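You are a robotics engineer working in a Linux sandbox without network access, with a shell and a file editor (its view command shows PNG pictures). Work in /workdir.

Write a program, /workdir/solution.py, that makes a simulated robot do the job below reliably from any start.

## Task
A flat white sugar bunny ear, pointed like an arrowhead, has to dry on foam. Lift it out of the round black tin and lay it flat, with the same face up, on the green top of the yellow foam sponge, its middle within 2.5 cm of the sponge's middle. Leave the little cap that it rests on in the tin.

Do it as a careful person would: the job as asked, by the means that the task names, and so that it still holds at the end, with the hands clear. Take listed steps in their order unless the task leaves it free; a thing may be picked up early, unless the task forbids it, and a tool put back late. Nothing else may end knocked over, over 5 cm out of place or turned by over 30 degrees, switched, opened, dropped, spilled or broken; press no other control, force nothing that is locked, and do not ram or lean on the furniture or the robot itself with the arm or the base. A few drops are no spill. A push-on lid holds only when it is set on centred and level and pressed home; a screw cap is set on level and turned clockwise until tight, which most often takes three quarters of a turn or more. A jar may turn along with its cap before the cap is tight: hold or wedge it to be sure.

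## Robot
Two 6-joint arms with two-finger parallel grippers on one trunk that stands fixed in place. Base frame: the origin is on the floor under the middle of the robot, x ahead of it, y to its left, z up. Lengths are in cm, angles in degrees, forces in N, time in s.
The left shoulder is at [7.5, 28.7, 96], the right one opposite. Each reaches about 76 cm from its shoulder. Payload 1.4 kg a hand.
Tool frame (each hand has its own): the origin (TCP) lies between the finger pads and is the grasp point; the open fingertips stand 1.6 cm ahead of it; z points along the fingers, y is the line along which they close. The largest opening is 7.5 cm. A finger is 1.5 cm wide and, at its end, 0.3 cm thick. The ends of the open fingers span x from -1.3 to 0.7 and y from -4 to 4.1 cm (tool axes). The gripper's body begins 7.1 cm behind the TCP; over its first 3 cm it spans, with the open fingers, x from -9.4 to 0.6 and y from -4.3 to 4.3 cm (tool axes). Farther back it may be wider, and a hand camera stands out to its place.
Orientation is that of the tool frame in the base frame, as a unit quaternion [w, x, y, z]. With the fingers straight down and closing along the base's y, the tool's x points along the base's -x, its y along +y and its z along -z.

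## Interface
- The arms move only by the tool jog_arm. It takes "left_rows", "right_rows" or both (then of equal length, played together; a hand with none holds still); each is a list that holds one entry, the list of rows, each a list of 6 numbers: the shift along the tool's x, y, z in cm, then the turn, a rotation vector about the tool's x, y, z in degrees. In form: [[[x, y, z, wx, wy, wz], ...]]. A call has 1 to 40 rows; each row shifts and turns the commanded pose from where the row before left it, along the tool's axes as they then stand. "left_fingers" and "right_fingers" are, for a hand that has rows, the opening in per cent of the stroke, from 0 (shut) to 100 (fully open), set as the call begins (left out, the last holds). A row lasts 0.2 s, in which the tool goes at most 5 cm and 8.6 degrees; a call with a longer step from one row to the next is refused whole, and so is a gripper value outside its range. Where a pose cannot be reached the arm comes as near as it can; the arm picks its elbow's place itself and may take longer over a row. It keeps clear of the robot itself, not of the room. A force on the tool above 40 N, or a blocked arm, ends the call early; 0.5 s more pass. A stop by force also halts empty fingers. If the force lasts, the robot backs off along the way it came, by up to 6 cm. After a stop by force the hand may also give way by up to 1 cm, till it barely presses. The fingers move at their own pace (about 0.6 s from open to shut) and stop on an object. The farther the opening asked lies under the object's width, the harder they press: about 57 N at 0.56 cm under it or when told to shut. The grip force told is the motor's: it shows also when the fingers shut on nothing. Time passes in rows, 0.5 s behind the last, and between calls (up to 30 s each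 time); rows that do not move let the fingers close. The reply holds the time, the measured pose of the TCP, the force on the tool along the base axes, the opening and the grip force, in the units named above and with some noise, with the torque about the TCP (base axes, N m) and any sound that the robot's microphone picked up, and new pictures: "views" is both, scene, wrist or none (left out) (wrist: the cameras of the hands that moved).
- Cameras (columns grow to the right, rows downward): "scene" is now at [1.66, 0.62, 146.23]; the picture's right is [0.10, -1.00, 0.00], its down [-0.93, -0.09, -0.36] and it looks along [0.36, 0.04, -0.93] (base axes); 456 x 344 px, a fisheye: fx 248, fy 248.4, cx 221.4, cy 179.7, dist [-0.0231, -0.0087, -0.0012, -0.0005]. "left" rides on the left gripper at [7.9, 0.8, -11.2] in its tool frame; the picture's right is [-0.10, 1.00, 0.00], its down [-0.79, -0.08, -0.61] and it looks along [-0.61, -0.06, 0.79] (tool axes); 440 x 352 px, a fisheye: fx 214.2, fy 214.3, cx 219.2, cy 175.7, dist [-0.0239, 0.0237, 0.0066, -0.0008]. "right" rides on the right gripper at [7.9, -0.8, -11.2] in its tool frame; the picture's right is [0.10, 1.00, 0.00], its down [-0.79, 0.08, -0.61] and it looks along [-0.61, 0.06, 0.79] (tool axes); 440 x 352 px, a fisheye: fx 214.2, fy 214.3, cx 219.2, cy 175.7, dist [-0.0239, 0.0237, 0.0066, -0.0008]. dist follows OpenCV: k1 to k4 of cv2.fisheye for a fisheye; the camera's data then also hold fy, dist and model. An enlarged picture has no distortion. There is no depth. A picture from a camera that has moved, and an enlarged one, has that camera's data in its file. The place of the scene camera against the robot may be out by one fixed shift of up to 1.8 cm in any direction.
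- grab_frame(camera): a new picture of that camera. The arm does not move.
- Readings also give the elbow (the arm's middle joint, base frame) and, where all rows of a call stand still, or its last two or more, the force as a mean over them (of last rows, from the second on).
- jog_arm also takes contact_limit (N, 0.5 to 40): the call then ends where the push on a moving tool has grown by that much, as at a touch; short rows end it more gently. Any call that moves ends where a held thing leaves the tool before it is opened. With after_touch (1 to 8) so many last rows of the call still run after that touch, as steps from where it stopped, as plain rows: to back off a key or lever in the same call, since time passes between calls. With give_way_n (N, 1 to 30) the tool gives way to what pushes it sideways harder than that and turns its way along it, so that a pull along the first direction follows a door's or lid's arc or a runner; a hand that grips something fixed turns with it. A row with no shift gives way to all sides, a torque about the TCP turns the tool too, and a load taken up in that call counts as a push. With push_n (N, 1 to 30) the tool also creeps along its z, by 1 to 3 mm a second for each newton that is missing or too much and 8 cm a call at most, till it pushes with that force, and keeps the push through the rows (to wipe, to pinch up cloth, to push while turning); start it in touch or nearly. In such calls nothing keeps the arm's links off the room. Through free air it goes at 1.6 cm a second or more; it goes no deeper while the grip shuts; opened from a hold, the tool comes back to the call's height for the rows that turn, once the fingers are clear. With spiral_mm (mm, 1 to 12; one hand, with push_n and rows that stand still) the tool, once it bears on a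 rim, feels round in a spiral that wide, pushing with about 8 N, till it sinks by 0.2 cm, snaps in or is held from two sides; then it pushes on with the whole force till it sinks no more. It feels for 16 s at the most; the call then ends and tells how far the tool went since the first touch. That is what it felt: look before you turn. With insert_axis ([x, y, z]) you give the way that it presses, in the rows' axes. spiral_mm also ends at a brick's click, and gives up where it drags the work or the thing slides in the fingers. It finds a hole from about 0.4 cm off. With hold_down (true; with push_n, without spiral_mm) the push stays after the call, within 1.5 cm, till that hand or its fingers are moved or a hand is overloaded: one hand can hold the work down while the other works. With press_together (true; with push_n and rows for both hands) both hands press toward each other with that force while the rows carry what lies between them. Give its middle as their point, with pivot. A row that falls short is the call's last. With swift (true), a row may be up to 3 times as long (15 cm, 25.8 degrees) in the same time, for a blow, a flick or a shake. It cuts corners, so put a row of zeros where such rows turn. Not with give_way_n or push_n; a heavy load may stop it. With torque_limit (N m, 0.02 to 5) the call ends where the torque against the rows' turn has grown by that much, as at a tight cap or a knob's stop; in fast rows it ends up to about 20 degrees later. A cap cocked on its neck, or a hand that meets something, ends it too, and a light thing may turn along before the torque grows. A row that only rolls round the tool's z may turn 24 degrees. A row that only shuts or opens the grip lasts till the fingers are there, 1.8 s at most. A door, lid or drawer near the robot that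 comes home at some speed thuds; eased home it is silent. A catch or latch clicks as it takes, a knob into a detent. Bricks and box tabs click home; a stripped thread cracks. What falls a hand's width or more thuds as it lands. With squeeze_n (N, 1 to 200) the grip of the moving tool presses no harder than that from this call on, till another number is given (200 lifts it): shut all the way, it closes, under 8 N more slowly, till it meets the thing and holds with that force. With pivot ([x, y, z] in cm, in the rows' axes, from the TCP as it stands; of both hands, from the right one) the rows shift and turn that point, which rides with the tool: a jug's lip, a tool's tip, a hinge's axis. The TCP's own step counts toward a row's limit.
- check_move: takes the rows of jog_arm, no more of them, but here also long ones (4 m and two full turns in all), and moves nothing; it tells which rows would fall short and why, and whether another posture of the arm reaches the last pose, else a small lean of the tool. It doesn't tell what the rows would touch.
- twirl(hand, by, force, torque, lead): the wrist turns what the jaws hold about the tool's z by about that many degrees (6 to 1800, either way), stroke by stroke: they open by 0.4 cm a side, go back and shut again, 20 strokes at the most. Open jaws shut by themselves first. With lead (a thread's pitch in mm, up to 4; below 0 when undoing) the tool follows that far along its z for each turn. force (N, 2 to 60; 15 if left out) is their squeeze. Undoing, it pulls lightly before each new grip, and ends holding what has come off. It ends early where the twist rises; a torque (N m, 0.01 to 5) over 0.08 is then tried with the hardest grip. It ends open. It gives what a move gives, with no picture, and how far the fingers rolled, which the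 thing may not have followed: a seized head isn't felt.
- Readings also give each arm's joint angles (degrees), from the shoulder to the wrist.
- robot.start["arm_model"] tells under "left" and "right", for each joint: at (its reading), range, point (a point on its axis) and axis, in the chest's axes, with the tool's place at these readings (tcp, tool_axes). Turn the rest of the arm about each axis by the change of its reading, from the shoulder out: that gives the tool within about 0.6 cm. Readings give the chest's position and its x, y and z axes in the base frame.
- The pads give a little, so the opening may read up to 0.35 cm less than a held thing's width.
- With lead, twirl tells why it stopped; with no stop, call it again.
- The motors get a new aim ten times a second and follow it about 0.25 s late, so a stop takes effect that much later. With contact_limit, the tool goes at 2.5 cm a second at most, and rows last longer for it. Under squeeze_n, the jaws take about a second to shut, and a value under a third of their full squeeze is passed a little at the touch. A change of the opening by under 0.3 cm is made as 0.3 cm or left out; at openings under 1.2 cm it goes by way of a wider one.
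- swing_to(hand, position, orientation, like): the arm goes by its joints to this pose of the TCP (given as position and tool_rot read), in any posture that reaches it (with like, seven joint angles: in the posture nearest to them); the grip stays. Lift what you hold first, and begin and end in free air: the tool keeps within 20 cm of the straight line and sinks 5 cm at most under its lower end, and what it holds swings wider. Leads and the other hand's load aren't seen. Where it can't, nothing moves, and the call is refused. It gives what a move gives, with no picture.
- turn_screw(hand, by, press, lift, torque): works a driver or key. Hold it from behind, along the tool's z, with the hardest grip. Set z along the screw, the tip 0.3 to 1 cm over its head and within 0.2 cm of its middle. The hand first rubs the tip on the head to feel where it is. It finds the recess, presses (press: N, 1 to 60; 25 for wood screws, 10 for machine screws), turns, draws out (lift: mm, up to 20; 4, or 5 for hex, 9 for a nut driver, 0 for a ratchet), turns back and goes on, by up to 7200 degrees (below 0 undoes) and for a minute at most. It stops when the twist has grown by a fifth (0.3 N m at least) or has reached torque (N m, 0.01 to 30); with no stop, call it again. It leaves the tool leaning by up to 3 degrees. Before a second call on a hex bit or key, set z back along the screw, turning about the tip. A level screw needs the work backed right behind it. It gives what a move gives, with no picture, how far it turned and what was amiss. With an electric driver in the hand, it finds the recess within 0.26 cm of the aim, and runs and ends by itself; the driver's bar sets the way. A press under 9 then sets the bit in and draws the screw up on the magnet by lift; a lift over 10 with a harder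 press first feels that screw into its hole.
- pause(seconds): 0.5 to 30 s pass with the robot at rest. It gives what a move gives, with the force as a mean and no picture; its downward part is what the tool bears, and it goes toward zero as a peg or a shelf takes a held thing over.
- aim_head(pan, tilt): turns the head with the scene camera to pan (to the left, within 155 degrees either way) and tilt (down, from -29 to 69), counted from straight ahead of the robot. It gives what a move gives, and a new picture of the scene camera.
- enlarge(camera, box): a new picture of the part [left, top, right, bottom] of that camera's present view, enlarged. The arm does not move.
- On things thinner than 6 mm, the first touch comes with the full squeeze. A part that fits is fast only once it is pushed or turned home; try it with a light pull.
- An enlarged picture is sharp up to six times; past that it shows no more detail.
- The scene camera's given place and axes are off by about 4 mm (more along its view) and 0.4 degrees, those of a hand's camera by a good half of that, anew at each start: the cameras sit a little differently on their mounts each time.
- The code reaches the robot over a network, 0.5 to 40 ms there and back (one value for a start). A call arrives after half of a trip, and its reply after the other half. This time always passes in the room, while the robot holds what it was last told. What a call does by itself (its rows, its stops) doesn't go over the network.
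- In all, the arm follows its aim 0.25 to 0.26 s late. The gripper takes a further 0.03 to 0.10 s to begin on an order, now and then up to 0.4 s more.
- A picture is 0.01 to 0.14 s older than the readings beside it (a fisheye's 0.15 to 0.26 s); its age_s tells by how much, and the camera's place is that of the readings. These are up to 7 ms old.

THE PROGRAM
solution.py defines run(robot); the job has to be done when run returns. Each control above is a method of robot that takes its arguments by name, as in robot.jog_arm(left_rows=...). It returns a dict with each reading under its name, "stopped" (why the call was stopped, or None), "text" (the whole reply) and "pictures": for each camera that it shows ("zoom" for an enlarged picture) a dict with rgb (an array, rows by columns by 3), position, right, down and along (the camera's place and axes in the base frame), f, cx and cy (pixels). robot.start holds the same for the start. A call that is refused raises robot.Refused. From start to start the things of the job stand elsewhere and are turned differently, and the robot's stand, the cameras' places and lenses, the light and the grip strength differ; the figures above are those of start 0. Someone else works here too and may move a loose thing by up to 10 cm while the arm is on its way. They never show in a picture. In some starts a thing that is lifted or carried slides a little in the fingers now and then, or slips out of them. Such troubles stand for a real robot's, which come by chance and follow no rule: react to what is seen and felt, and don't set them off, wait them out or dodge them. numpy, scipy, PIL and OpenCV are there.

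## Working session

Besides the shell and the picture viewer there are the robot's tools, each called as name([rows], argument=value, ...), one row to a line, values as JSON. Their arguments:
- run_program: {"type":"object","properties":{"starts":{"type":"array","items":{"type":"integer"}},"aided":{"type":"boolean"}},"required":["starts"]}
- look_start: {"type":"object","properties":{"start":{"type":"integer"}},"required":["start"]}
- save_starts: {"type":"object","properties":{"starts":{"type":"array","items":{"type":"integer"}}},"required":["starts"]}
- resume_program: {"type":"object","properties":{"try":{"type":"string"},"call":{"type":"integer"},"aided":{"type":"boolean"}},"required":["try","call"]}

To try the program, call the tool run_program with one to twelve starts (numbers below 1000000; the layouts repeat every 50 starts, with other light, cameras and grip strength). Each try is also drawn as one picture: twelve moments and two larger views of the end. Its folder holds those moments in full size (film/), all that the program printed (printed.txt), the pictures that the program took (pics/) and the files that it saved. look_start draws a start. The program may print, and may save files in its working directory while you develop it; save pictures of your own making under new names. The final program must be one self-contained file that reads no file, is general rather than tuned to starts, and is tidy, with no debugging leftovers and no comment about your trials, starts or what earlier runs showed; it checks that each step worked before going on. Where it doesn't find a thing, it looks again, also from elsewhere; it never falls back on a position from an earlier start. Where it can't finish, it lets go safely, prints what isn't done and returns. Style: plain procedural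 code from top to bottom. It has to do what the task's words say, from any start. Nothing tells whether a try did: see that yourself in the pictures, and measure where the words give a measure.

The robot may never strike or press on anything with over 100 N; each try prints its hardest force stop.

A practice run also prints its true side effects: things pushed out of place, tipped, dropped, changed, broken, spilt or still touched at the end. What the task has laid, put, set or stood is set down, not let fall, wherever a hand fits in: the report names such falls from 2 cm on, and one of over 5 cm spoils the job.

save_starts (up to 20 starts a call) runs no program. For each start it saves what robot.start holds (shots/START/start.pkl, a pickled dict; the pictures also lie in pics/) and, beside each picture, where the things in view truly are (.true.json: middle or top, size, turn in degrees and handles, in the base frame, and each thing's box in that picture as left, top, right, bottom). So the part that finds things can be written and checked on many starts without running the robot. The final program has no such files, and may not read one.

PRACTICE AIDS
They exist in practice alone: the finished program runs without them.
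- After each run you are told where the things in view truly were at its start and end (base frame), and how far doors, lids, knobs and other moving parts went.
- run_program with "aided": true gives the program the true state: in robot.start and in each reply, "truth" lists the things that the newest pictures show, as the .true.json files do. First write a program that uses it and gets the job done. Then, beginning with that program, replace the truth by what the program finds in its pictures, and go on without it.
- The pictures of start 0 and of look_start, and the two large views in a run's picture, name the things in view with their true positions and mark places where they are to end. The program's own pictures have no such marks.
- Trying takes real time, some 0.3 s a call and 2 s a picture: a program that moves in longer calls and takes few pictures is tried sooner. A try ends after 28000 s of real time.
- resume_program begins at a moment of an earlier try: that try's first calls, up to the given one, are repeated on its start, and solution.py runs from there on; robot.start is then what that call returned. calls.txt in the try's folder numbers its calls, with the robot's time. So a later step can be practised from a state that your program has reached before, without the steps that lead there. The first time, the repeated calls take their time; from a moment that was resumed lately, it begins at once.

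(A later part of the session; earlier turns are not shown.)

View /workdir/dev/m0.png

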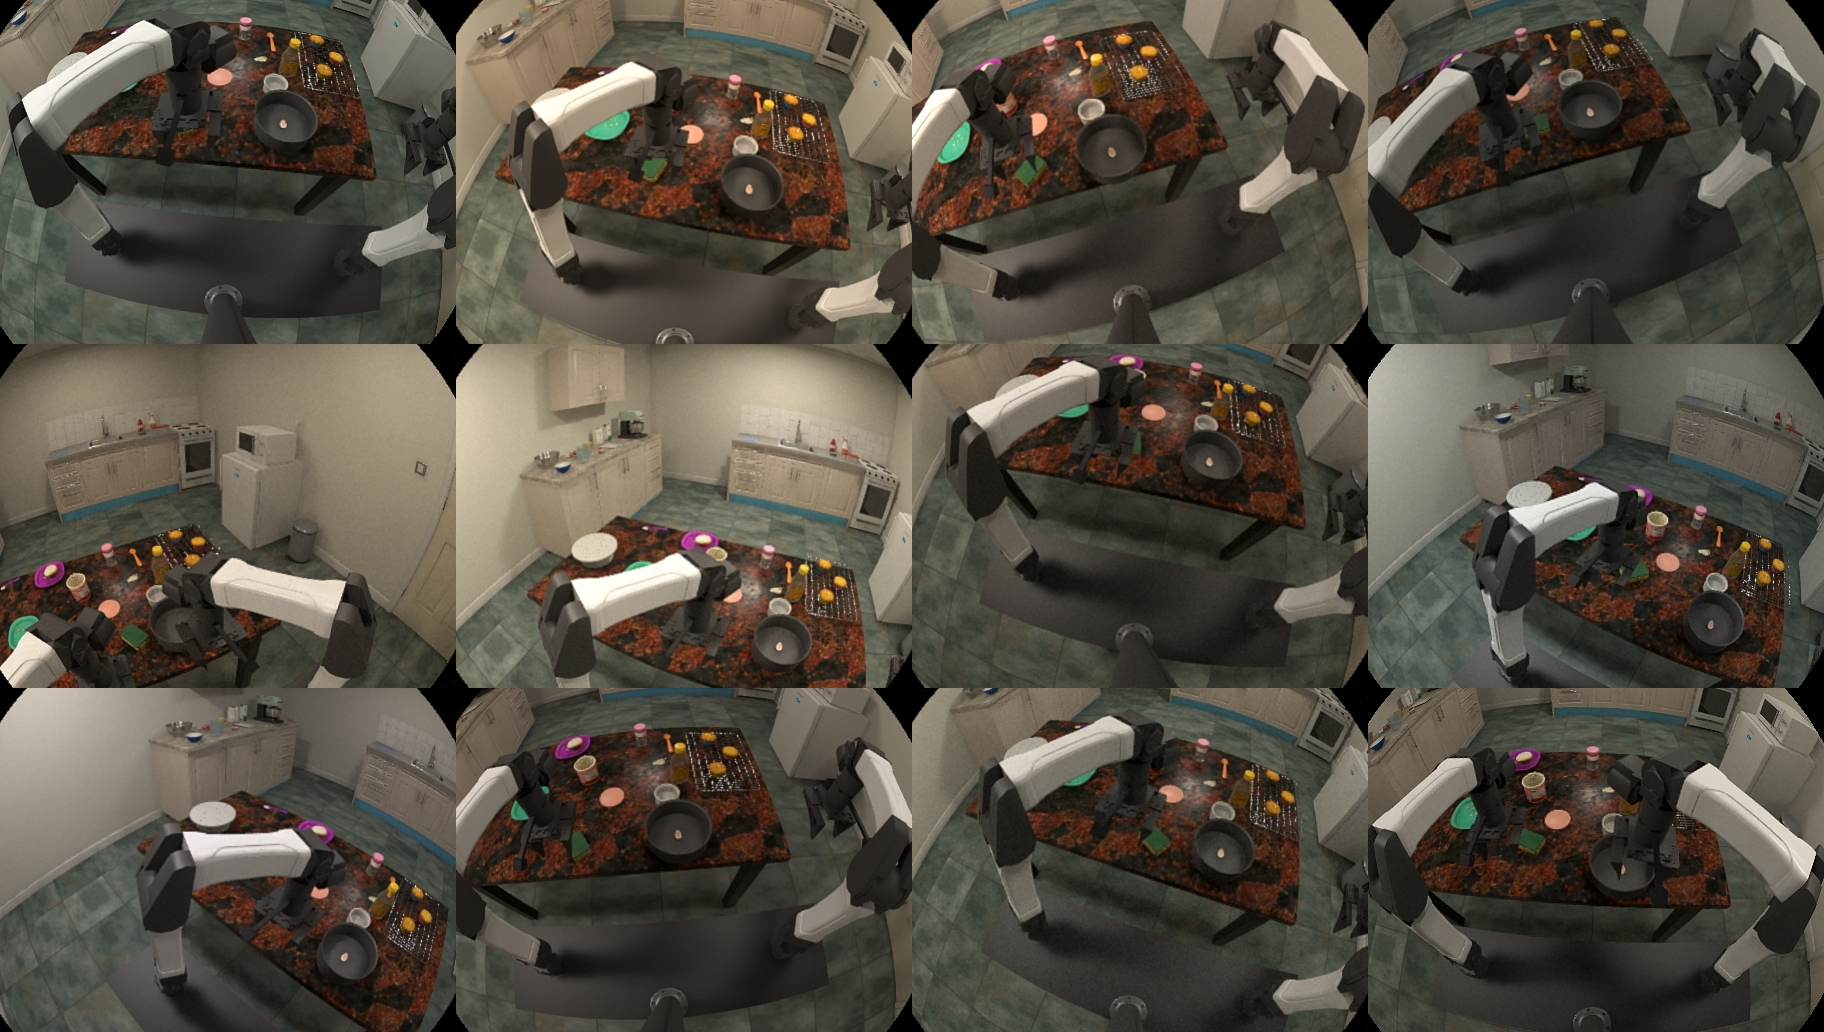

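View /workdir/dev/m12.png

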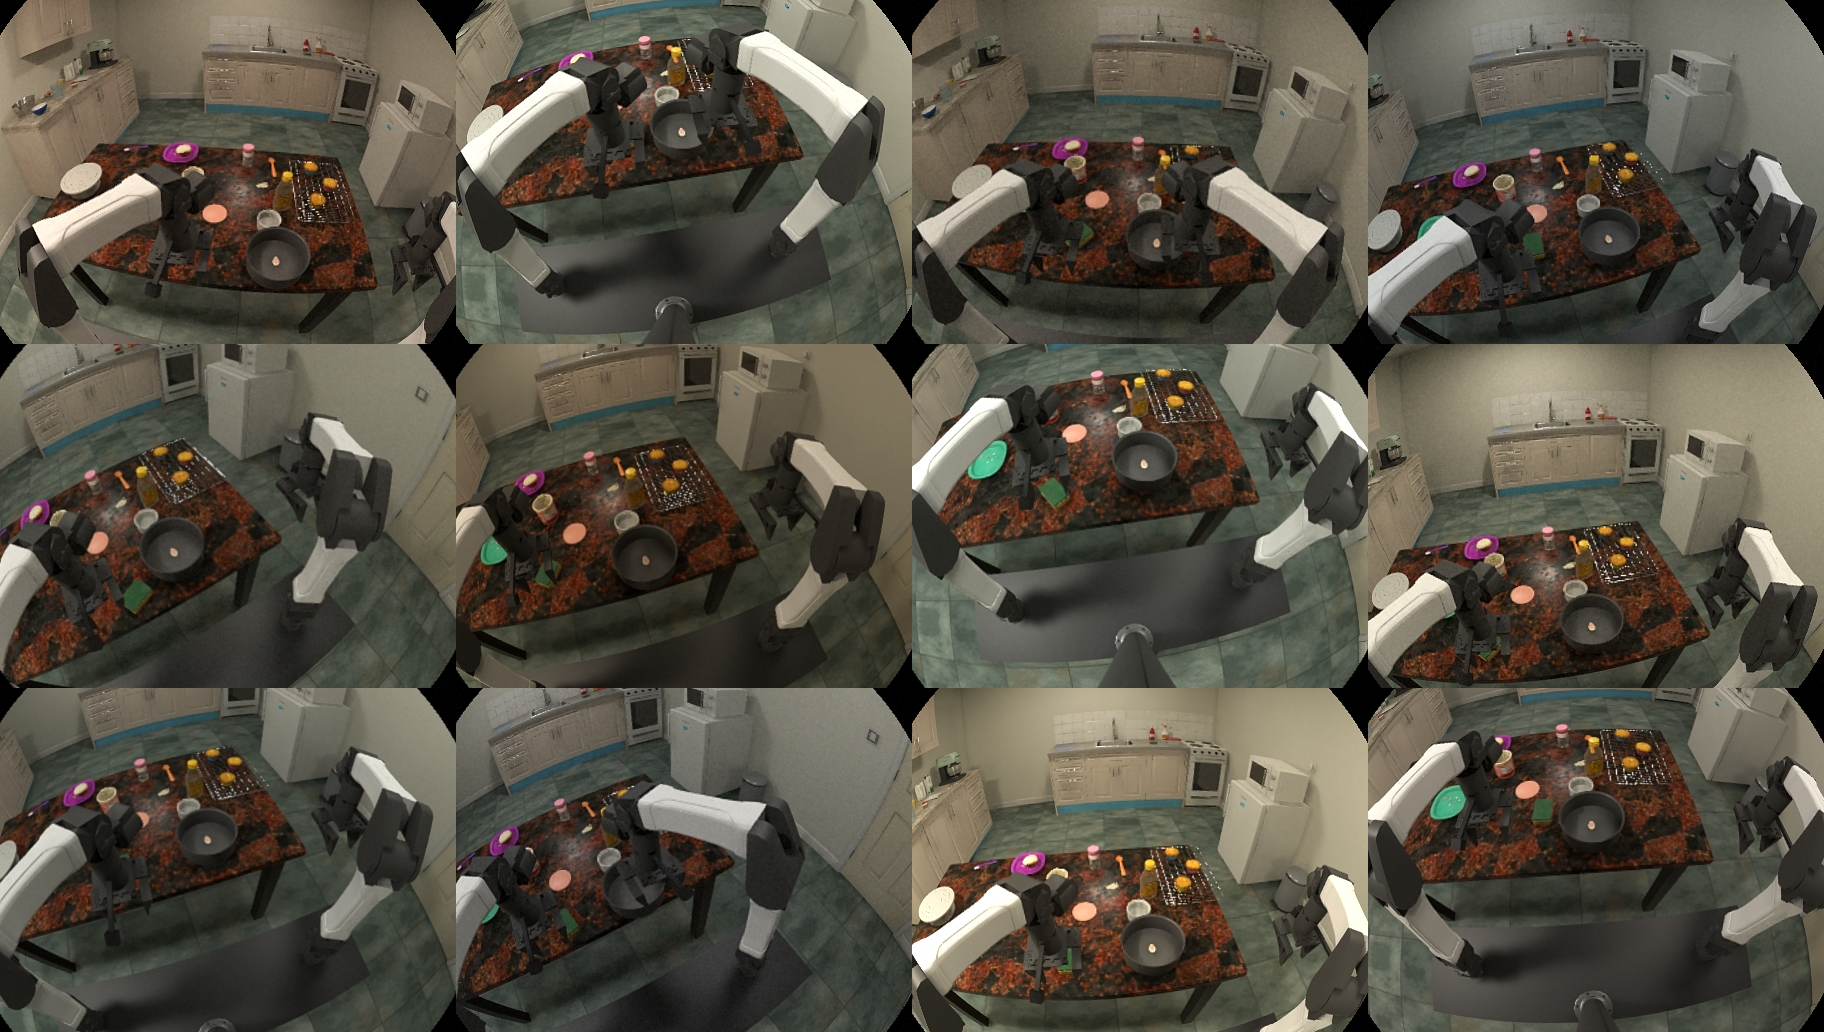

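```bash
cd /workdir; cat > dev/lib.py <<'E'
import numpy as np, cv2
from scipy.spatial.transform import Rotation as Rot

DOWN = np.array([[-1., 0, 0], [0, 1, 0], [0, 0, -1]])

def pose(r, h):
    w, x, y, z = r[h + '_tool_rot']
    return np.array(r[h + '_position'], float), Rot.from_quat([x, y, z, w]).as_matrix()

def yawed(deg):
    return Rot.from_euler('z', deg, degrees=True).as_matrix() @ DOWN

def rows_between(p0, R0, p1, R1, step=3.0, turn=6.0):
    rv = Rot.from_matrix(R0.T @ R1).as_rotvec()
    n = int(max(1, np.ceil(np.linalg.norm(p1 - p0) / step), np.ceil(np.degrees(np.linalg.norm(rv)) / turn)))
    rows = []
    R = R0
    for i in range(n):
        rows.append([*map(float, R.T @ (p1 - p0) / n), *map(float, np.degrees(rv) / n)])
        R = R @ Rot.from_rotvec(rv / n).as_matrix()
    return rows
E
cat dev/lib.py > solution.py; cat >> solution.py <<'E'

def run(robot):
    r = robot.start
    print(r.get('truth'))
    cmd = {h: pose(r, h) for h in ('left', 'right')}
    def go(h, p, R, **kw):
        p = np.array(p, float)
        rows = rows_between(*cmd[h], p, R)
        r = robot.jog_arm(**{h + '_rows': [rows]}, **kw)
        cmd[h] = (p, R)
        q, Q = pose(r, h)
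        print(h, 'cmd', p, 'err', (q - p).round(2), np.degrees(Rot.from_matrix(Q @ R.T).as_rotvec()).round(2), r[h + '_contact_force'], r['stopped'], r[h+'_joint angles'], r['t'])
        return r
    go('left', [25, 45, 102], DOWN)
    r = robot.aim_head(pan=0, tilt=55)
    print(r['text'])
    r = robot.enlarge(camera='scene', box=[240, 130, 340, 230])
    print({k: v for k, v in r['pictures']['zoom'].items() if k != 'rgb'}, r['pictures']['zoom']['rgb'].shape, r['text'])
    for z in (100, 92, 86, 83):
        r = go('right', [51, -15, z], DOWN, views='wrist')
        print(r.get('truth'))
        r = robot.enlarge(camera='right', box=[150, 110, 290, 250])
    print({k: v for k, v in r['pictures']['zoom'].items() if k != 'rgb'}, r['pictures']['zoom']['rgb'].shape, r['text'])
    r = robot.enlarge(camera='right', box=[180, 100, 260, 180])
    r = go('right', [51, -15, 83], DOWN, views='both', right_fingers=55)
    r = robot.pause(seconds=1)
    print(r['text'])
    r = robot.grab_frame(camera='right')
    r = go('right', [51, -15, 86], DOWN)
    r = go('right', [51, -15, 86], yawed(90), views='both')
    r = robot.enlarge(camera='right', box=[150, 110, 290, 250])
    r = go('right', [51, -15, 83], yawed(90), views='both')
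    r = robot.enlarge(camera='right', box=[150, 110, 290, 250])
    r = go('right', [51, -15, 95], yawed(90), right_fingers=0)
    r = go('right', [51, -15, 95], yawed(90), views='both')
    print(r['text'])
E
```

```text
(no output)
```

run_program(starts=[0], aided=true)

```text
start 0: the program ran to its end; ended at 19 s after 22 calls; force stops 0; side effects: none; picture: runs/004_start0/film.png
truly, at the start (base frame, cm): sugar bunny ear middle [51.0, -15.0, 77.7], turned 0.0 degrees; sponge middle [48.7, 18.1, 77.6]; cake tin middle [51.0, -15.0, 79.7], turned -90.0 degrees
truly, at the end (base frame, cm): sugar bunny ear middle [51.0, -15.0, 77.7], turned 0.0 degrees; sponge middle [48.7, 18.1, 77.6]; cake tin middle [51.0, -15.0, 79.7], turned -90.0 degrees; lid middle [51.0, -15.0, 76.9], turned -90.0 degrees; ramekin middle [67.5, -12.5, 78.3], turned -90.0 degrees; golden syrup bottle flip lid middle [78.0, -18.0, 93.1], turned to -0.0 degrees (shut 0.0, open 150.0); golden syrup bottle middle [78.0, -18.0, 84.3], turned -70.0 degrees; plain cupcake in a yellow case middle [79.1, -33.1, 80.2]
truly, parts that move: golden syrup bottle flip lid turns from 0 (shut) to 150 (open) degrees: -0 at the start, -0 to -0 on the way, -0 at the end
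0.45 -13.3    1.19] [-0.23 -0.69  0.  ] [-1.3, 0.3, 0.8] None [2.6, 31.2, 0.0, 96.7, 51.4, 90.2, 2.6] 10.4
t: 12.0
left_position: [24.78, 44.68, 102.01]
left_tool_rot: [-0.004, 0.001, 1.0, 0.003]
left_contact_force: [-1.5, -1.2, -0.8]
left_mean force: [-1.0, -0.92, -0.87]
left_torque: [0.03, 0.04, 0.0]
left_gripper_width: 7.5
left_grip_force: 0.1
left_joint angles: [-32.1, 1.2, 0.0, 94.3, 84.6, 90.4, -32.2]
left_elbow: [8.2, 31.4, 122.41]
right_position: [40.55, -28.3, 84.18]
right_tool_rot: [0.006, 0.0, 1.0, -0.002]
right_contact_force: [-1.6, -0.3, 0.9]
right_mean force: [-1.14, 0.0, 0.95]
right_torque: [-0.02, 0.04, 0.0]
right_gripper_width: 4.1
right_grip_force: 0.0
right_joint angles: [2.6, 31.2, 0.0, 96.7, 51.4, 90.2, 2.6]
right_elbow: [21.7, -29.3, 118.61]
chest position: [-0.0, -0.01, 96.02]
chest axes: [[1.0, 0.0, 0.0], [0.0, 1.0, 0.0], [0.0, 0.0, 1.0]]
head pan, tilt: [0.1, 55.1]
right cmd [ 51. -15.  86.] err [-10.76 -13.34   0.11] [-0.23  0.92  0.  ] [0.5, -0.1, -2.4] None [2.5, 30.5, 0.0, 93.5, 57.0, 90.2, 2.6] 12.8
right cmd [ 51. -15.  86.] err [-10.47 -13.32   0.45] [-0.16  0.32 -0.65] [5.9, 0.0, -1.3] None [10.0, 22.4, 0.0, 104.6, 53.4, 90.2, -79.4] 16.3
right cmd [ 51. -15.  83.] err [-10.23 -13.28   1.26] [-0.   -1.13 -0.65] [-0.1, -1.2, 1.9] None [10.0, 23.8, 0.0, 108.1, 47.1, 90.2, -79.3] 17.1
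right cmd [ 51. -15.  95.] err [-10.65 -13.17   0.  ] [-0.41  0.41 -0.16] [-1.4, -1.3, -3.9] None [10.4, 17.6, 0.0, 91.2, 71.7, 90.3, -79.3] 18.4
right cmd [ 51. -15.  95.] err [-10.64 -13.18   0.03] [-0.41  0.24 -0.16] [0.1, -0.4, -2.4] None [10.4, 17.6, 0.0, 91.1, 71.7, 90.3, -79.3] 19.2
t: 19.2
left_position: [24.79, 44.69, 102.02]
left_tool_rot: [-0.004, 0.0, 1.0, 0.003]
left_contact_force: [-1.7, -0.8, -1.2]
left_mean force: [-0.87, -1.23, -0.71]
left_torque: [0.06, 0.06, 0.04]
left_gripper_width: 7.5
left_grip_force: 0.2
left_joint angles: [-32.1, 1.2, 0.0, 94.3, 84.6, 90.4, -32.2]
left_elbow: [8.2, 31.4, 122.41]
right_position: [40.36, -28.18, 95.03]
right_tool_rot: [-0.004, -0.706, 0.708, -0.001]
right_contact_force: [0.1, -0.4, -2.4]
right_mean force: [-0.6, -0.42, -2.2]
right_torque: [0.06, -0.03, 0.0]
right_gripper_width: 0.0
right_grip_force: 33.2
right_joint angles: [10.4, 17.6, 0.0, 91.1, 71.7, 90.3, -79.3]
right_elbow: [15.79, -28.22, 121.2]
right joints allow a turn about the tool's z of: [210.0, -30.0]
chest position: [-0.0, -0.01, 96.02]
chest axes: [[1.0, 0.0, 0.0], [0.0, 1.0, 0.0], [0.0, 0.0, 1.0]]
head pan, tilt: [0.1, 55.1]
```

```bash
cd /workdir; cut -c1-400 runs/004_start0/printed.txt | head -80; cat runs/004_start0/calls.txt | cut -c1-300; ls runs/004_start0 runs/004_start0/pics
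```

```text
[{'name': 'sugar bunny ear', 'centre': [51.0, -15.0, 77.7], 'size': [3.5, 2.2, 0.4], 'yaw': 0.0, 'tilt': 0, 'foot_top_z': [77.5, 77.9]}, {'name': 'sponge', 'centre': [48.7, 18.1, 77.6], 'corners': [[54.0, 17.4, 76.3], [51.4, 22.8, 77.7], [43.4, 18.8, 78.9], [46.0, 13.4, 76.3]], 'top_z': 79.2}, {'name': 'cake tin', 'centre': [51.0, -15.0, 79.7], 'size': [21.0, 20.7, 7.5], 'yaw': -90.0, 'tilt': 0, '
left cmd [ 25.  45. 102.] err [-0.29 -0.35 -0.01] [ 0.11  0.57 -0.11] [-3.2, -3.3, -3.4] None [-32.1, 1.2, 0.0, 94.4, 84.8, 90.4, -32.2] 3.0
t: 4.1
left_position: [24.76, 44.68, 101.99]
left_tool_rot: [-0.004, 0.001, 1.0, 0.002]
left_contact_force: [-0.9, -0.2, -1.5]
left_torque: [-0.02, 0.04, 0.01]
left_gripper_width: 7.5
left_grip_force: 0.1
left_joint angles: [-32.1, 1.2, 0.0, 94.4, 84.7, 90.4, -32.2]
left_elbow: [8.2, 31.4, 122.41]
right_position: [26.66, -45.55, 102.29]
right_tool_rot: [0.001, 0.002, 1.0, -0.007]
right_contact_force: [-0.5, -0.2, -0.4]
right_torque: [-0.01, 0.03, 0.0]
right_gripper_width: 7.5
right_grip_force: 0.1
right_joint angles: [-31.5, 5.2, 0.0, 89.3, 85.0, 90.7, -31.3]
right_elbow: [9.8, -32.29, 122.31]
chest position: [-0.0, -0.01, 96.02]
chest axes: [[1.0, 0.0, 0.0], [0.0, 1.0, 0.0], [0.0, 0.0, 1.0]]
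head pan, tilt: [0.1, 55.1]
{'position': array([3.6900e+00, 2.0000e-02, 1.4797e+02]), 'right': array([ 0.0023, -1.    ,  0.    ]), 'down': array([-0.8204, -0.0019, -0.5718]), 'along': array([ 0.5718,  0.0013, -0.8204]), 'f': 1000.0, 'cx': -75.5, 'cy': 226.4, 'age_s': 0.261} (456, 456, 3) 4.03 times; it has an f, cx and cy of its own
right cmd [ 51. -15. 100.] err [-10.65 -13.25   0.79] [-0.23 -0.8   0.11] [-6.0, -1.0, -3.5] None [2.7, 26.5, 0.0, 65.3, 87.5, 90.2, 2.6] 6.5
[{'name': 'sugar bunny ear', 'centre': [51.0, -15.0, 77.7], 'size': [3.5, 2.2, 0.4], 'yaw': 0.0, 'tilt': 0, 'foot_top_z': [77.5, 77.9]}, {'name': 'sponge', 'centre': [48.7, 18.1, 77.6], 'corners': [[54.0, 17.4, 76.3], [51.4, 22.8, 77.7], [43.4, 18.8, 78.9], [46.0, 13.4, 76.3]], 'top_z': 79.2}, {'name': 'cake tin', 'centre': [51.0, -15.0, 79.7], 'size': [21.0, 20.7, 7.5], 'yaw': -90.0, 'tilt': 0, '
right cmd [ 51. -15.  92.] err [-10.5  -13.27   0.91] [-0.23 -0.34  0.  ] [2.7, 0.9, 1.8] None [2.7, 26.3, 0.0, 83.6, 69.8, 90.2, 2.6] 7.7
[{'name': 'sugar bunny ear', 'centre': [51.0, -15.0, 77.7], 'size': [3.5, 2.2, 0.4], 'yaw': 0.0, 'tilt': 0, 'foot_top_z': [77.5, 77.9]}, {'name': 'sponge', 'centre': [48.7, 18.1, 77.6], 'corners': [[54.0, 17.4, 76.3], [51.4, 22.8, 77.7], [43.4, 18.8, 78.9], [46.0, 13.4, 76.3]], 'top_z': 79.2}, {'name': 'cake tin', 'centre': [51.0, -15.0, 79.7], 'size': [21.0, 20.7, 7.5], 'yaw': -90.0, 'tilt': 0, '
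right cmd [ 51. -15.  86.] err [-10.42 -13.31   1.22] [-0.23 -1.03  0.  ] [0.2, -0.6, 2.2] None [2.6, 28.6, 0.0, 93.4, 57.0, 90.2, 2.6] 8.7
[{'name': 'sugar bunny ear', 'centre': [51.0, -15.0, 77.7], 'size': [3.5, 2.2, 0.4], 'yaw': 0.0, 'tilt': 0, 'foot_top_z': [77.5, 77.9]}, {'name': 'sponge', 'centre': [48.7, 18.1, 77.6], 'corners': [[54.0, 17.4, 76.3], [51.4, 22.8, 77.7], [43.4, 18.8, 78.9], [46.0, 13.4, 76.3]], 'top_z': 79.2}, {'name': 'cake tin', 'centre': [51.0, -15.0, 79.7], 'size': [21.0, 20.7, 7.5], 'yaw': -90.0, 'tilt': 0, '
right cmd [ 51. -15.  83.] err [-10.43 -13.25   1.2 ] [-0.23 -0.8   0.11] [-3.2, -1.3, 2.0] None [2.7, 31.2, 0.0, 96.7, 51.4, 90.2, 2.6] 9.4
[{'name': 'sponge', 'centre': [48.7, 18.1, 77.6], 'corners': [[54.0, 17.4, 76.3], [51.4, 22.8, 77.7], [43.4, 18.8, 78.9], [46.0, 13.4, 76.3]], 'top_z': 79.2}, {'name': 'cake tin', 'centre': [51.0, -15.0, 79.7], 'size': [21.0, 20.7, 7.5], 'yaw': -90.0, 'tilt': 0, 'foot_top_z': [76.0, 83.5]}, {'name': 'ramekin', 'centre': [67.5, -12.5, 78.3], 'size': [9.0, 8.8, 4.6], 'yaw': -90.0, 'tilt': 0, 'foot_t
{'position': array([ 32.41, -28.95,  95.26]), 'right': array([-0.0988,  0.9951, -0.0054]), 'down': array([0.7794, 0.0807, 0.6212]), 'along': array([ 0.6187,  0.0572, -0.7835]), 'f': 618.5, 'cx': 217.0, 'cy': 205.3, 'age_s': 0.242} (440, 440, 3) 2.89 times; it has an f, cx and cy of its own
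right cmd [ 51. -15.  83.] err [-10.45 -13.3    1.19] [-0.23 -0.69  0.  ] [-1.3, 0.3, 0.8] None [2.6, 31.2, 0.0, 96.7, 51.4, 90.2, 2.6] 10.4
t: 12.0
left_position: [24.78, 44.68, 102.01]
left_tool_rot: [-0.004, 0.001, 1.0, 0.003]
left_contact_force: [-1.5, -1.2, -0.8]
left_mean force: [-1.0, -0.92, -0.87]
left_torque: [0.03, 0.04, 0.0]
left_gripper_width: 7.5
left_grip_force: 0.1
left_joint angles: [-32.1, 1.2, 0.0, 94.3, 84.6, 90.4, -32.2]
left_elbow: [8.2, 31.4, 122.41]
right_position: [40.55, -28.3, 84.18]
right_tool_rot: [0.006, 0.0, 1.0, -0.002]
right_contact_force: [-1.6, -0.3, 0.9]
right_mean force: [-1.14, 0.0, 0.95]
right_torque: [-0.02, 0.04, 0.0]
right_gripper_width: 4.1
right_grip_force: 0.0
right_joint angles: [2.6, 31.2, 0.0, 96.7, 51.4, 90.2, 2.6]
right_elbow: [21.7, -29.3, 118.61]
chest position: [-0.0, -0.01, 96.02]
chest axes: [[1.0, 0.0, 0.0], [0.0, 1.0, 0.0], [0.0, 0.0, 1.0]]
head pan, tilt: [0.1, 55.1]
right cmd [ 51. -15.  86.] err [-10.76 -13.34   0.11] [-0.23  0.92  0.  ] [0.5, -0.1, -2.4] None [2.5, 30.5, 0.0, 93.5, 57.0, 90.2, 2.6] 12.8
right cmd [ 51. -15.  86.] err [-10.47 -13.32   0.45] [-0.16  0.32 -0.65] [5.9, 0.0, -1.3] None [10.0, 22.4, 0.0, 104.6, 53.4, 90.2, -79.4] 16.3
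right cmd [ 51. -15.  83.] err [-10.23 -13.28   1.26] [-0.   -1.13 -0.65] [-0.1, -1.2, 1.9] None [10.0, 23.8, 0.0, 108.1, 47.1, 90.2, -79.3] 17.1
right cmd [ 51. -15.  95.] err [-10.65 -13.17   0.  ] [-0.41  0.41 -0.16] [-1.4, -1.3, -3.9] None [10.4, 17.6, 0.0, 91.2, 71.7, 90.3, -79.3] 18.4
right cmd [ 51. -15.  95.] err [-10.64 -13.18   0.03] [-0.41  0.24 -0.16] [0.1, -0.4, -2.4] None [10.4, 17.6, 0.0, 91.1, 71.7, 90.3, -79.3] 19.2
t: 19.2
left_position: [24.79, 44.69, 102.02]
left_tool_rot: [-0.004, 0.0, 1.0, 0.003]
left_contact_force: [-1.7, -0.8, -1.2]
left_mean force: [-0.87, -1.23, -0.71]
left_torque: [0.06, 0.06, 0.04]
left_gripper_width: 7.5
left_grip_force: 0.2
left_joint angles: [-32.1, 1.2, 0.0, 94.3, 84.6, 90.4, -32.2]
left_elbow: [8.2, 31.4, 122.41]
right_position: [40.36, -28.18, 95.03]
right_tool_rot: [-0.004, -0.706, 0.708, -0.001]
right_contact_force: [0.1, -0.4, -2.4]
right_mean force: [-0.6, -0.42, -2.2]
right_torque: [0.06, -0.03, 0.0]
right_gripper_width: 0.0
right_grip_force: 33.2
right_joint angles: [10.4, 17.6, 0.0, 91.1, 71.7, 90.3, -79.3]
right_elbow: [15.79, -28.22, 121.2]
right joints allow a turn about the tool's z of: [210.0, -30.0]
1 3.0 s jog_arm
2 4.1 s aim_head
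3 4.2 s enlarge
4 6.5 s jog_arm
5 6.5 s enlarge
6 7.7 s jog_arm
7 7.7 s enlarge
8 8.7 s jog_arm
9 8.7 s enlarge
10 9.4 s jog_arm
11 9.5 s enlarge
12 9.5 s enlarge
13 10.4 s jog_arm
14 12.0 s pause
15 12.0 s grab_frame
16 12.8 s jog_arm
17 16.3 s jog_arm
18 16.3 s enlarge
19 17.1 s jog_arm
20 17.1 s enlarge
21 18.4 s jog_arm
22 19.2 s jog_arm
runs/004_start0:
calls.txt
film
film.png
pics
printed.txt
solution.py

runs/004_start0/pics:
000_left.json
000_left.png
000_right.json
000_right.png
000_scene.json
000_scene.png
002_scene.json
002_scene.png
003_zoom.json
003_zoom.png
004_right.json
004_right.png
005_zoom.json
005_zoom.png
006_right.json
006_right.png
007_zoom.json
007_zoom.png
008_right.json
008_right.png
009_zoom.json
009_zoom.png
010_right.json
010_right.png
012_zoom.json
012_zoom.png
013_zoom.json
013_zoom.png
014_right.json
014_right.png
014_scene.json
014_scene.png
016_right.json
016_right.png
018_right.json
018_right.png
018_scene.json
018_scene.png
019_zoom.json
019_zoom.png
020_right.json
020_right.png
020_scene.json
020_scene.png
021_zoom.json
021_zoom.png
023_right.json
023_right.png
023_scene.json
023_scene.png
```

View /workdir/runs/004_start0/film.png

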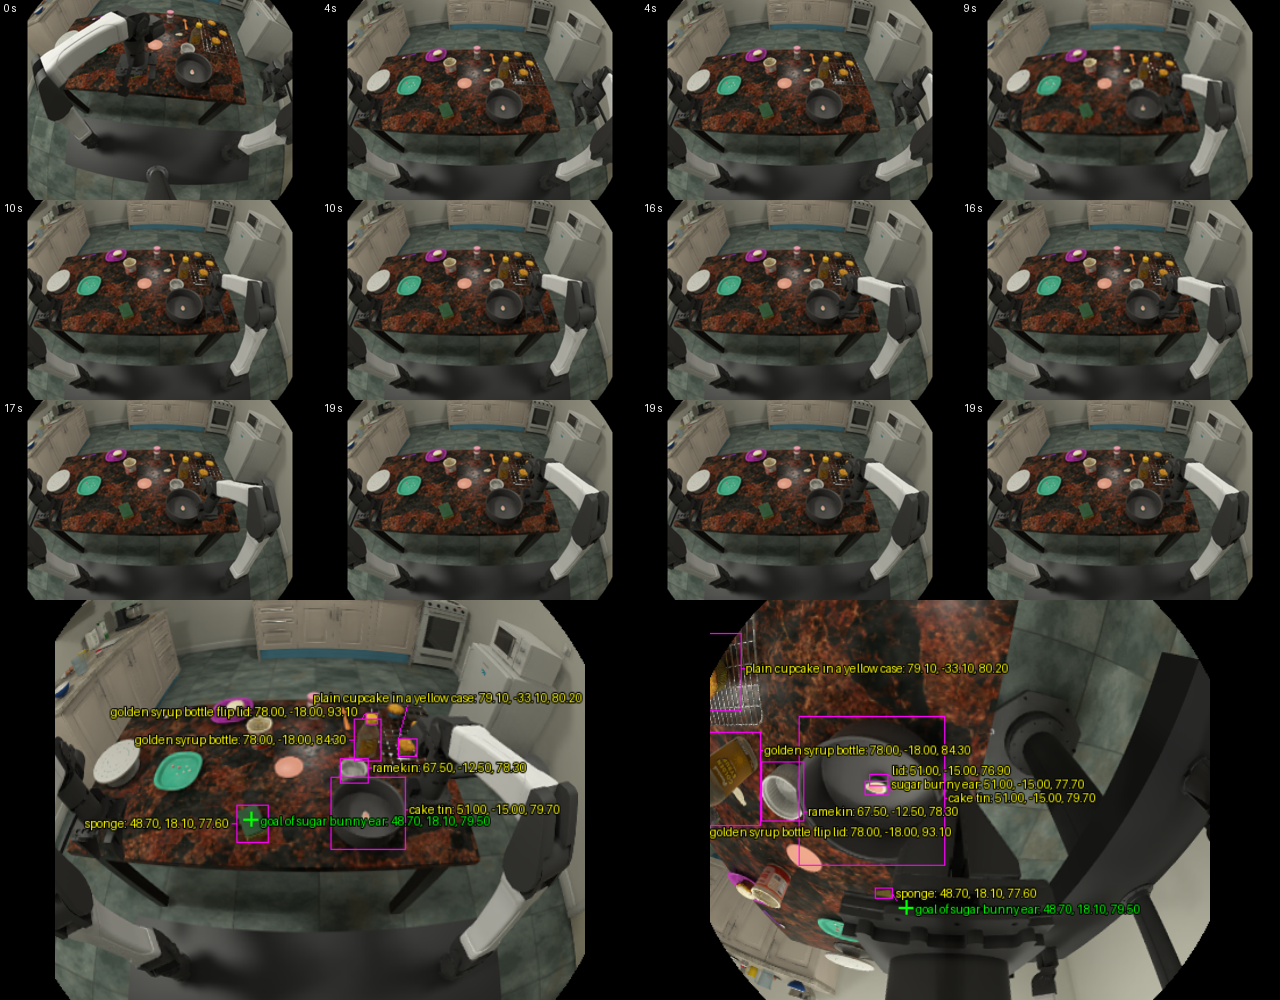

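```bash
cd /workdir; cat > dev/mont.py <<'E'
import sys, cv2, numpy as np
out=sys.argv[1]; cols=int(sys.argv[2]); sc=float(sys.argv[3]); fs=sys.argv[4:]
ims=[cv2.imread(f) for f in fs]
H=max(i.shape[0] for i in ims); W=max(i.shape[1] for i in ims)
T=[]
for f,i in zip(fs,ims):
    t=np.zeros((H,W,3),np.uint8); t[:i.shape[0],:i.shape[1]]=i
    t=cv2.resize(t,None,fx=sc,fy=sc,interpolation=cv2.INTER_CUBIC if sc>1 else cv2.INTER_AREA)
    p=f.split('/')
    cv2.putText(t,(p[1] if len(p)>2 else '')+' '+p[-1][:-4],(3,14),0,0.45,(0,255,255),1)
    T.append(t)
while len(T)%cols: T.append(T[0]*0)
cv2.imwrite(out,np.vstack([np.hstack(T[i:i+cols]) for i in range(0,len(T),cols)]))
E
P=runs/004_start0/pics; python3 dev/mont.py dev/a.png 3 1.3 $P/002_scene.png $P/003_zoom.png $P/014_right.png $P/018_right.png $P/020_right.png $P/023_right.png
```

```text
(no output)
```

View /workdir/dev/a.png

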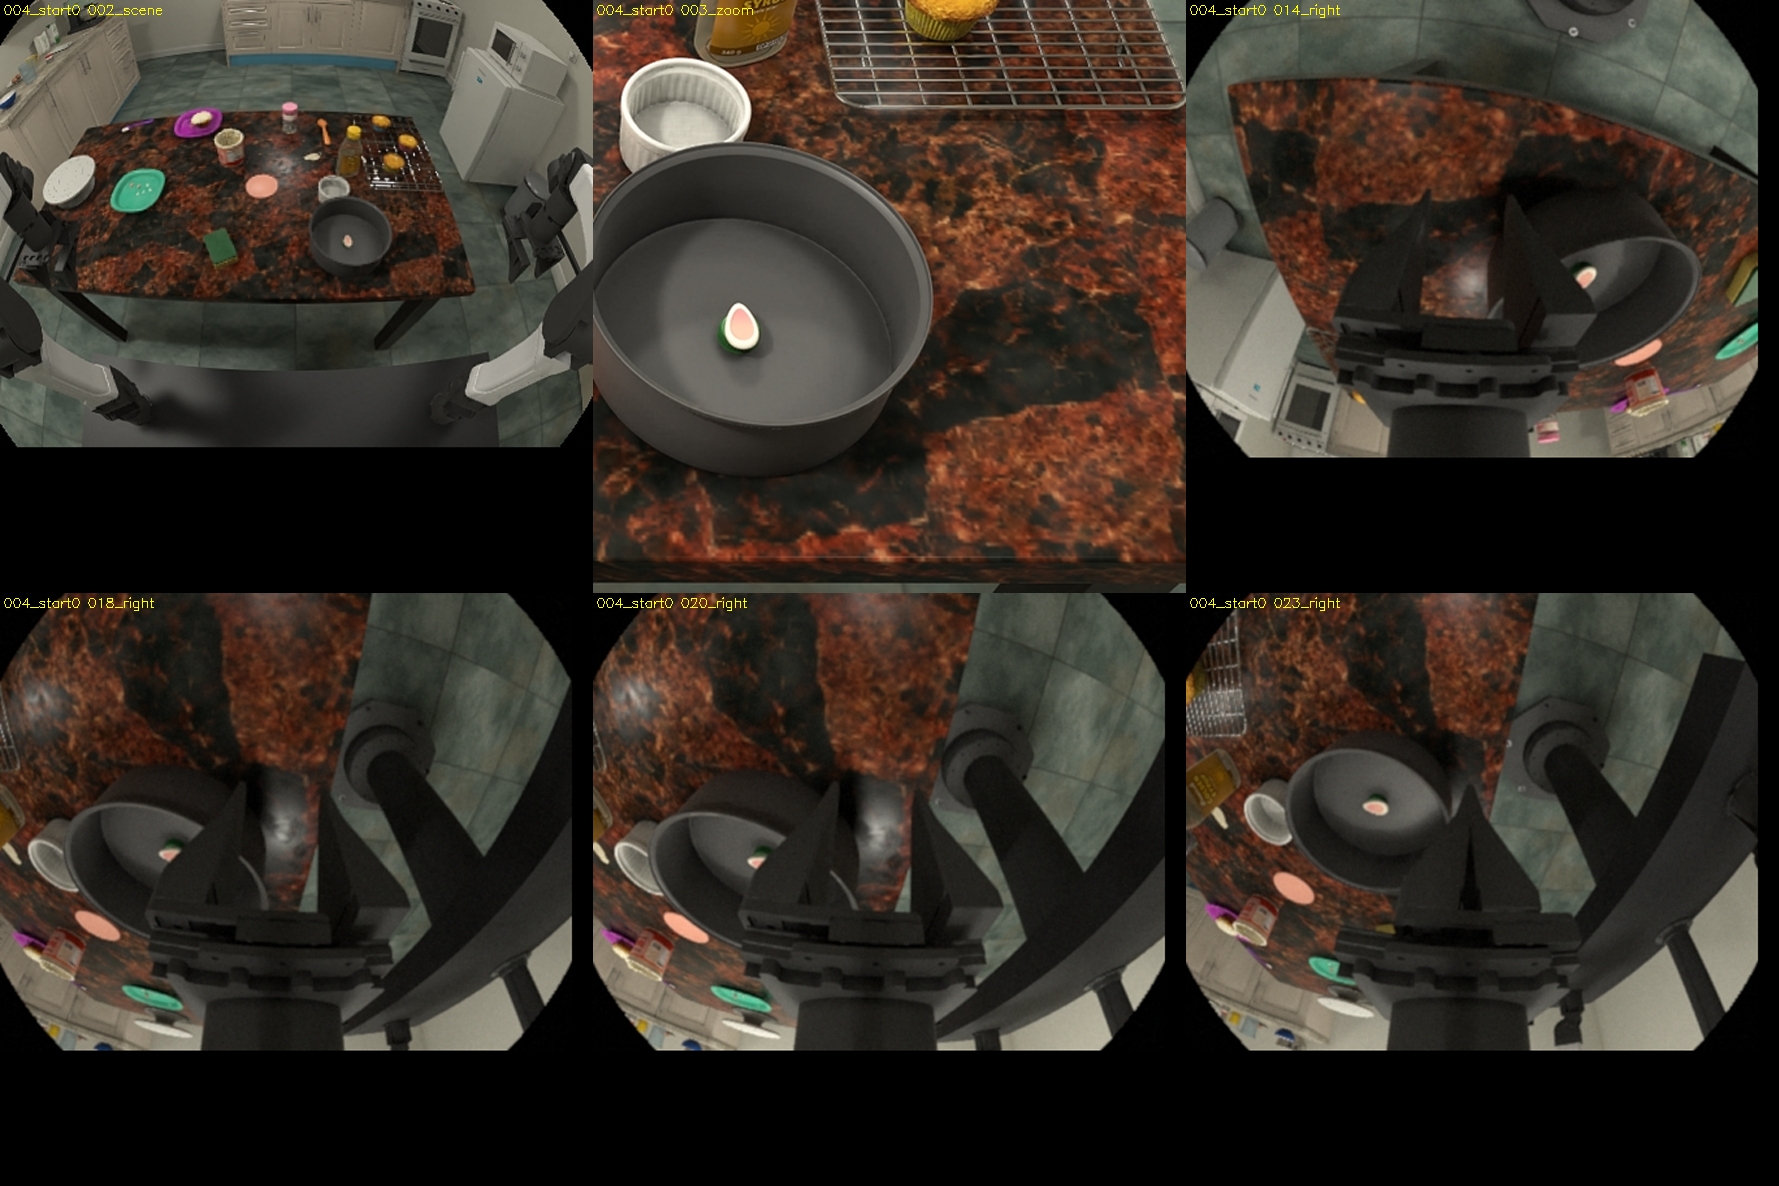

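```bash
cd /workdir; cat >> dev/lib.py <<'E'

def tilted(yaw, tilt):
    return Rot.from_euler('ZY', [yaw, -tilt], degrees=True).as_matrix() @ DOWN

def project(pic, P):
    d = np.asarray(P, float) - pic['position']
    x, y, z = d @ pic['right'], d @ pic['down'], d @ pic['along']
    if 'dist' in pic:
        r = np.hypot(x, y); th = np.arctan2(r, z); k = pic['dist']
        s = th * (1 + k[0]*th**2 + k[1]*th**4 + k[2]*th**6 + k[3]*th**8) / np.maximum(r, 1e-9)
    else:
        s = 1 / z
    return np.stack([pic['cx'] + pic['f'] * x * s, pic['cy'] + pic.get('fy', pic['f']) * y * s], -1)
E
cat dev/lib.py > solution.py; cat >> solution.py <<'E'

def run(robot):
    r = robot.start
    cmd = {h: pose(r, h) for h in ('left', 'right')}
    def go(h, p, R, **kw):
        p = np.array(p, float)
        rows = rows_between(*cmd[h], p, R)
        r = robot.jog_arm(**{h + '_rows': [rows]}, **kw)
        cmd[h] = (p, R)
        q, Q = pose(r, h)
        print(h, 'cmd', p, 'err', (q - p).round(2), np.degrees(Rot.from_matrix(Q @ R.T).as_rotvec()).round(2), r[h + '_contact_force'], r['stopped'], r[h+'_joint angles'], r['t'])
        print('   ', [l for l in r['text'].split('\n') if not l.startswith(('left_', 'right_', 'chest', 'head', 't:'))], [k for k in r if not k.startswith(('left_', 'right_'))])
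        return r
    def zoom(r, cam, P, half):
        u, v = project(r['pictures'][cam], P)
        return robot.enlarge(camera=cam, box=[int(u - half), int(v - half), int(u + half), int(v + half)])
    go('left', [25, 45, 102], DOWN)
    r = robot.aim_head(pan=0, tilt=55)
    zoom(r, 'scene', [51, -15, 77.7], 38)
    zoom(r, 'scene', [48.7, 18.1, 79], 38)
    R = tilted(0, 20)
    go('right', [38, -28, 98], R)
    for z in (95, 88, 84, 82):
        r = go('right', [51, -15, z], R, views='both')
        zoom(r, 'right', [51, -15, 77.7], 36)
    r = go('right', [51, -15, 82], R, views='both', right_fingers=50)
    r = go('right', [51, -15, 82], R, views='both')
    zoom(r, 'right', [51, -15, 79], 60)
    zoom(r, 'scene', [51, -15, 82], 38)
    r = go('right', [51, -15, 94], R, views='both')
    # side views of the gripper
    r = go('right', [40, -6, 92], tilted(80, 0), views='both')
    zoom(r, 'scene', [40, -6, 99], 60)
    zoom(r, 'scene', [40, -6, 92], 30)
    r = go('left', [38, 22, 92], tilted(-60, 45), views='both')
    r = go('right', [40, -3, 90], tilted(0, 0), views='both')
    r = robot.grab_frame(camera='left')
    zoom(r, 'left', [40, -3, 97], 90)
    zoom(r, 'left', [40, -3, 90], 36)
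    r = go('right', [55, -3, 105], tilted(0, 0))
    print(r['text'])
E
```

```text
(no output)
```

run_program(starts=[0], aided=true)

```text
start 0: the program ran to its end; ended at 26 s after 27 calls; force stops 0; side effects: none; picture: runs/005_start0/film.png
truly, at the start (base frame, cm): sugar bunny ear middle [51.0, -15.0, 77.7], turned 0.0 degrees; sponge middle [48.7, 18.1, 77.6]; cake tin middle [51.0, -15.0, 79.7], turned -90.0 degrees
truly, at the end (base frame, cm): sugar bunny ear middle [51.0, -15.0, 77.7], turned 0.0 degrees; sponge middle [48.7, 18.1, 77.6]; cake tin middle [51.0, -15.0, 79.7], turned -90.0 degrees; lid middle [51.0, -15.0, 76.9], turned -90.0 degrees; ramekin middle [67.5, -12.5, 78.3], turned -90.0 degrees; tub lid middle [71.5, 8.5, 76.4], turned -90.0 degrees; golden syrup bottle flip lid middle [78.0, -18.0, 93.1], turned to -0.0 degrees (shut 0.0, open 150.0); golden syrup bottle middle [78.0, -18.0, 84.3], turned -70.0 degrees; plastic plate middle [70.5, 49.0, 77.0], turned -94.0 degrees
truly, parts that move: golden syrup bottle flip lid turns from 0 (shut) to 150 (open) degrees: -0 at the start, -0 to -0 on the way, -0 at the end
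1.1, 0.1] None [39.1, 41.2, 0.0, 61.0, 76.6, 90.2, -40.4] 17.9
    ["right joints allow a turn about the tool's z of: [160.0, -70.0]"] ['stopped', 'text', 't', "right joints allow a turn about the tool's z of", 'chest position', 'chest axes', 'head pan, tilt', 'truth', 'pictures']
left cmd [38. 22. 92.] err [0.16 0.04 0.37] [ 0.15 -0.31  0.68] [-0.2, 0.8, 2.5] None [1.2, -3.3, 0.0, 126.9, 28.4, 53.3, -48.8] 21.2
    ["left joints allow a turn about the tool's z of: [70.0, -180.0]"] ['stopped', 'text', 't', "left joints allow a turn about the tool's z of", 'chest position', 'chest axes', 'head pan, tilt', 'truth', 'pictures']
right cmd [40. -3. 90.] err [-0.07  0.13  0.11] [-0.23  0.11  0.57] [1.4, 1.3, 0.3] None [35.4, 48.7, 0.0, 53.4, 78.0, 90.1, 34.9] 24.6
    ["right joints allow a turn about the tool's z of: [80.0, -160.0]"] ['stopped', 'text', 't', "right joints allow a turn about the tool's z of", 'chest position', 'chest axes', 'head pan, tilt', 'truth', 'pictures']
right cmd [ 55.  -3. 105.] err [-13.1    0.   -12.66] [ 0.23 -0.46 -0.23] [-7.8, -4.2, -1.6] None [33.8, 55.2, 0.0, 36.3, 88.0, 90.1, 34.0] 25.6
    ['right hand out of reach, approached as far as the arm can: row 2 (row 2: joint 4 at its end (1 is at the shoulder); short by 2.7 cm and 0.0 degrees)', "right joints allow a turn about the tool's z of: [80.0, 0.0]"] ['stopped', 'text', 't', 'right hand out of reach, approached as far as the arm can', "right joints allow a turn about the tool's z of", 'chest position', 'chest axes', 'head pan, tilt', 'truth', 'pictures']
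t: 25.6
left_position: [38.11, 21.96, 92.36]
left_tool_rot: [0.333, 0.459, 0.802, -0.188]
left_contact_force: [-0.5, -0.1, 1.9]
left_torque: [-0.01, 0.05, 0.04]
left_gripper_width: 7.5
left_grip_force: 0.1
left_joint angles: [1.3, -3.3, 0.0, 127.0, 28.4, 53.2, -48.8]
left_elbow: [6.5, 29.98, 122.4]
right_position: [41.9, -3.0, 92.34]
right_tool_rot: [0.004, 0.002, 1.0, 0.002]
right_contact_force: [-7.8, -4.2, -1.6]
right_torque: [0.01, -0.04, -0.04]
right_gripper_width: 3.8
right_grip_force: 0.0
right_joint angles: [33.8, 55.2, 0.0, 36.3, 88.0, 90.1, 34.0]
right_elbow: [25.7, -16.8, 111.09]
right hand out of reach, approached as far as the arm can: row 2 (row 2: joint 4 at its end (1 is at the shoulder); short by 2.7 cm and 0.0 degrees)
right joints allow a turn about the tool's z of: [80.0, 0.0]
chest position: [-0.0, -0.01, 96.02]
chest axes: [[1.0, 0.0, 0.0], [0.0, 1.0, 0.0], [0.0, 0.0, 1.0]]
head pan, tilt: [-0.1, 55.0]
```

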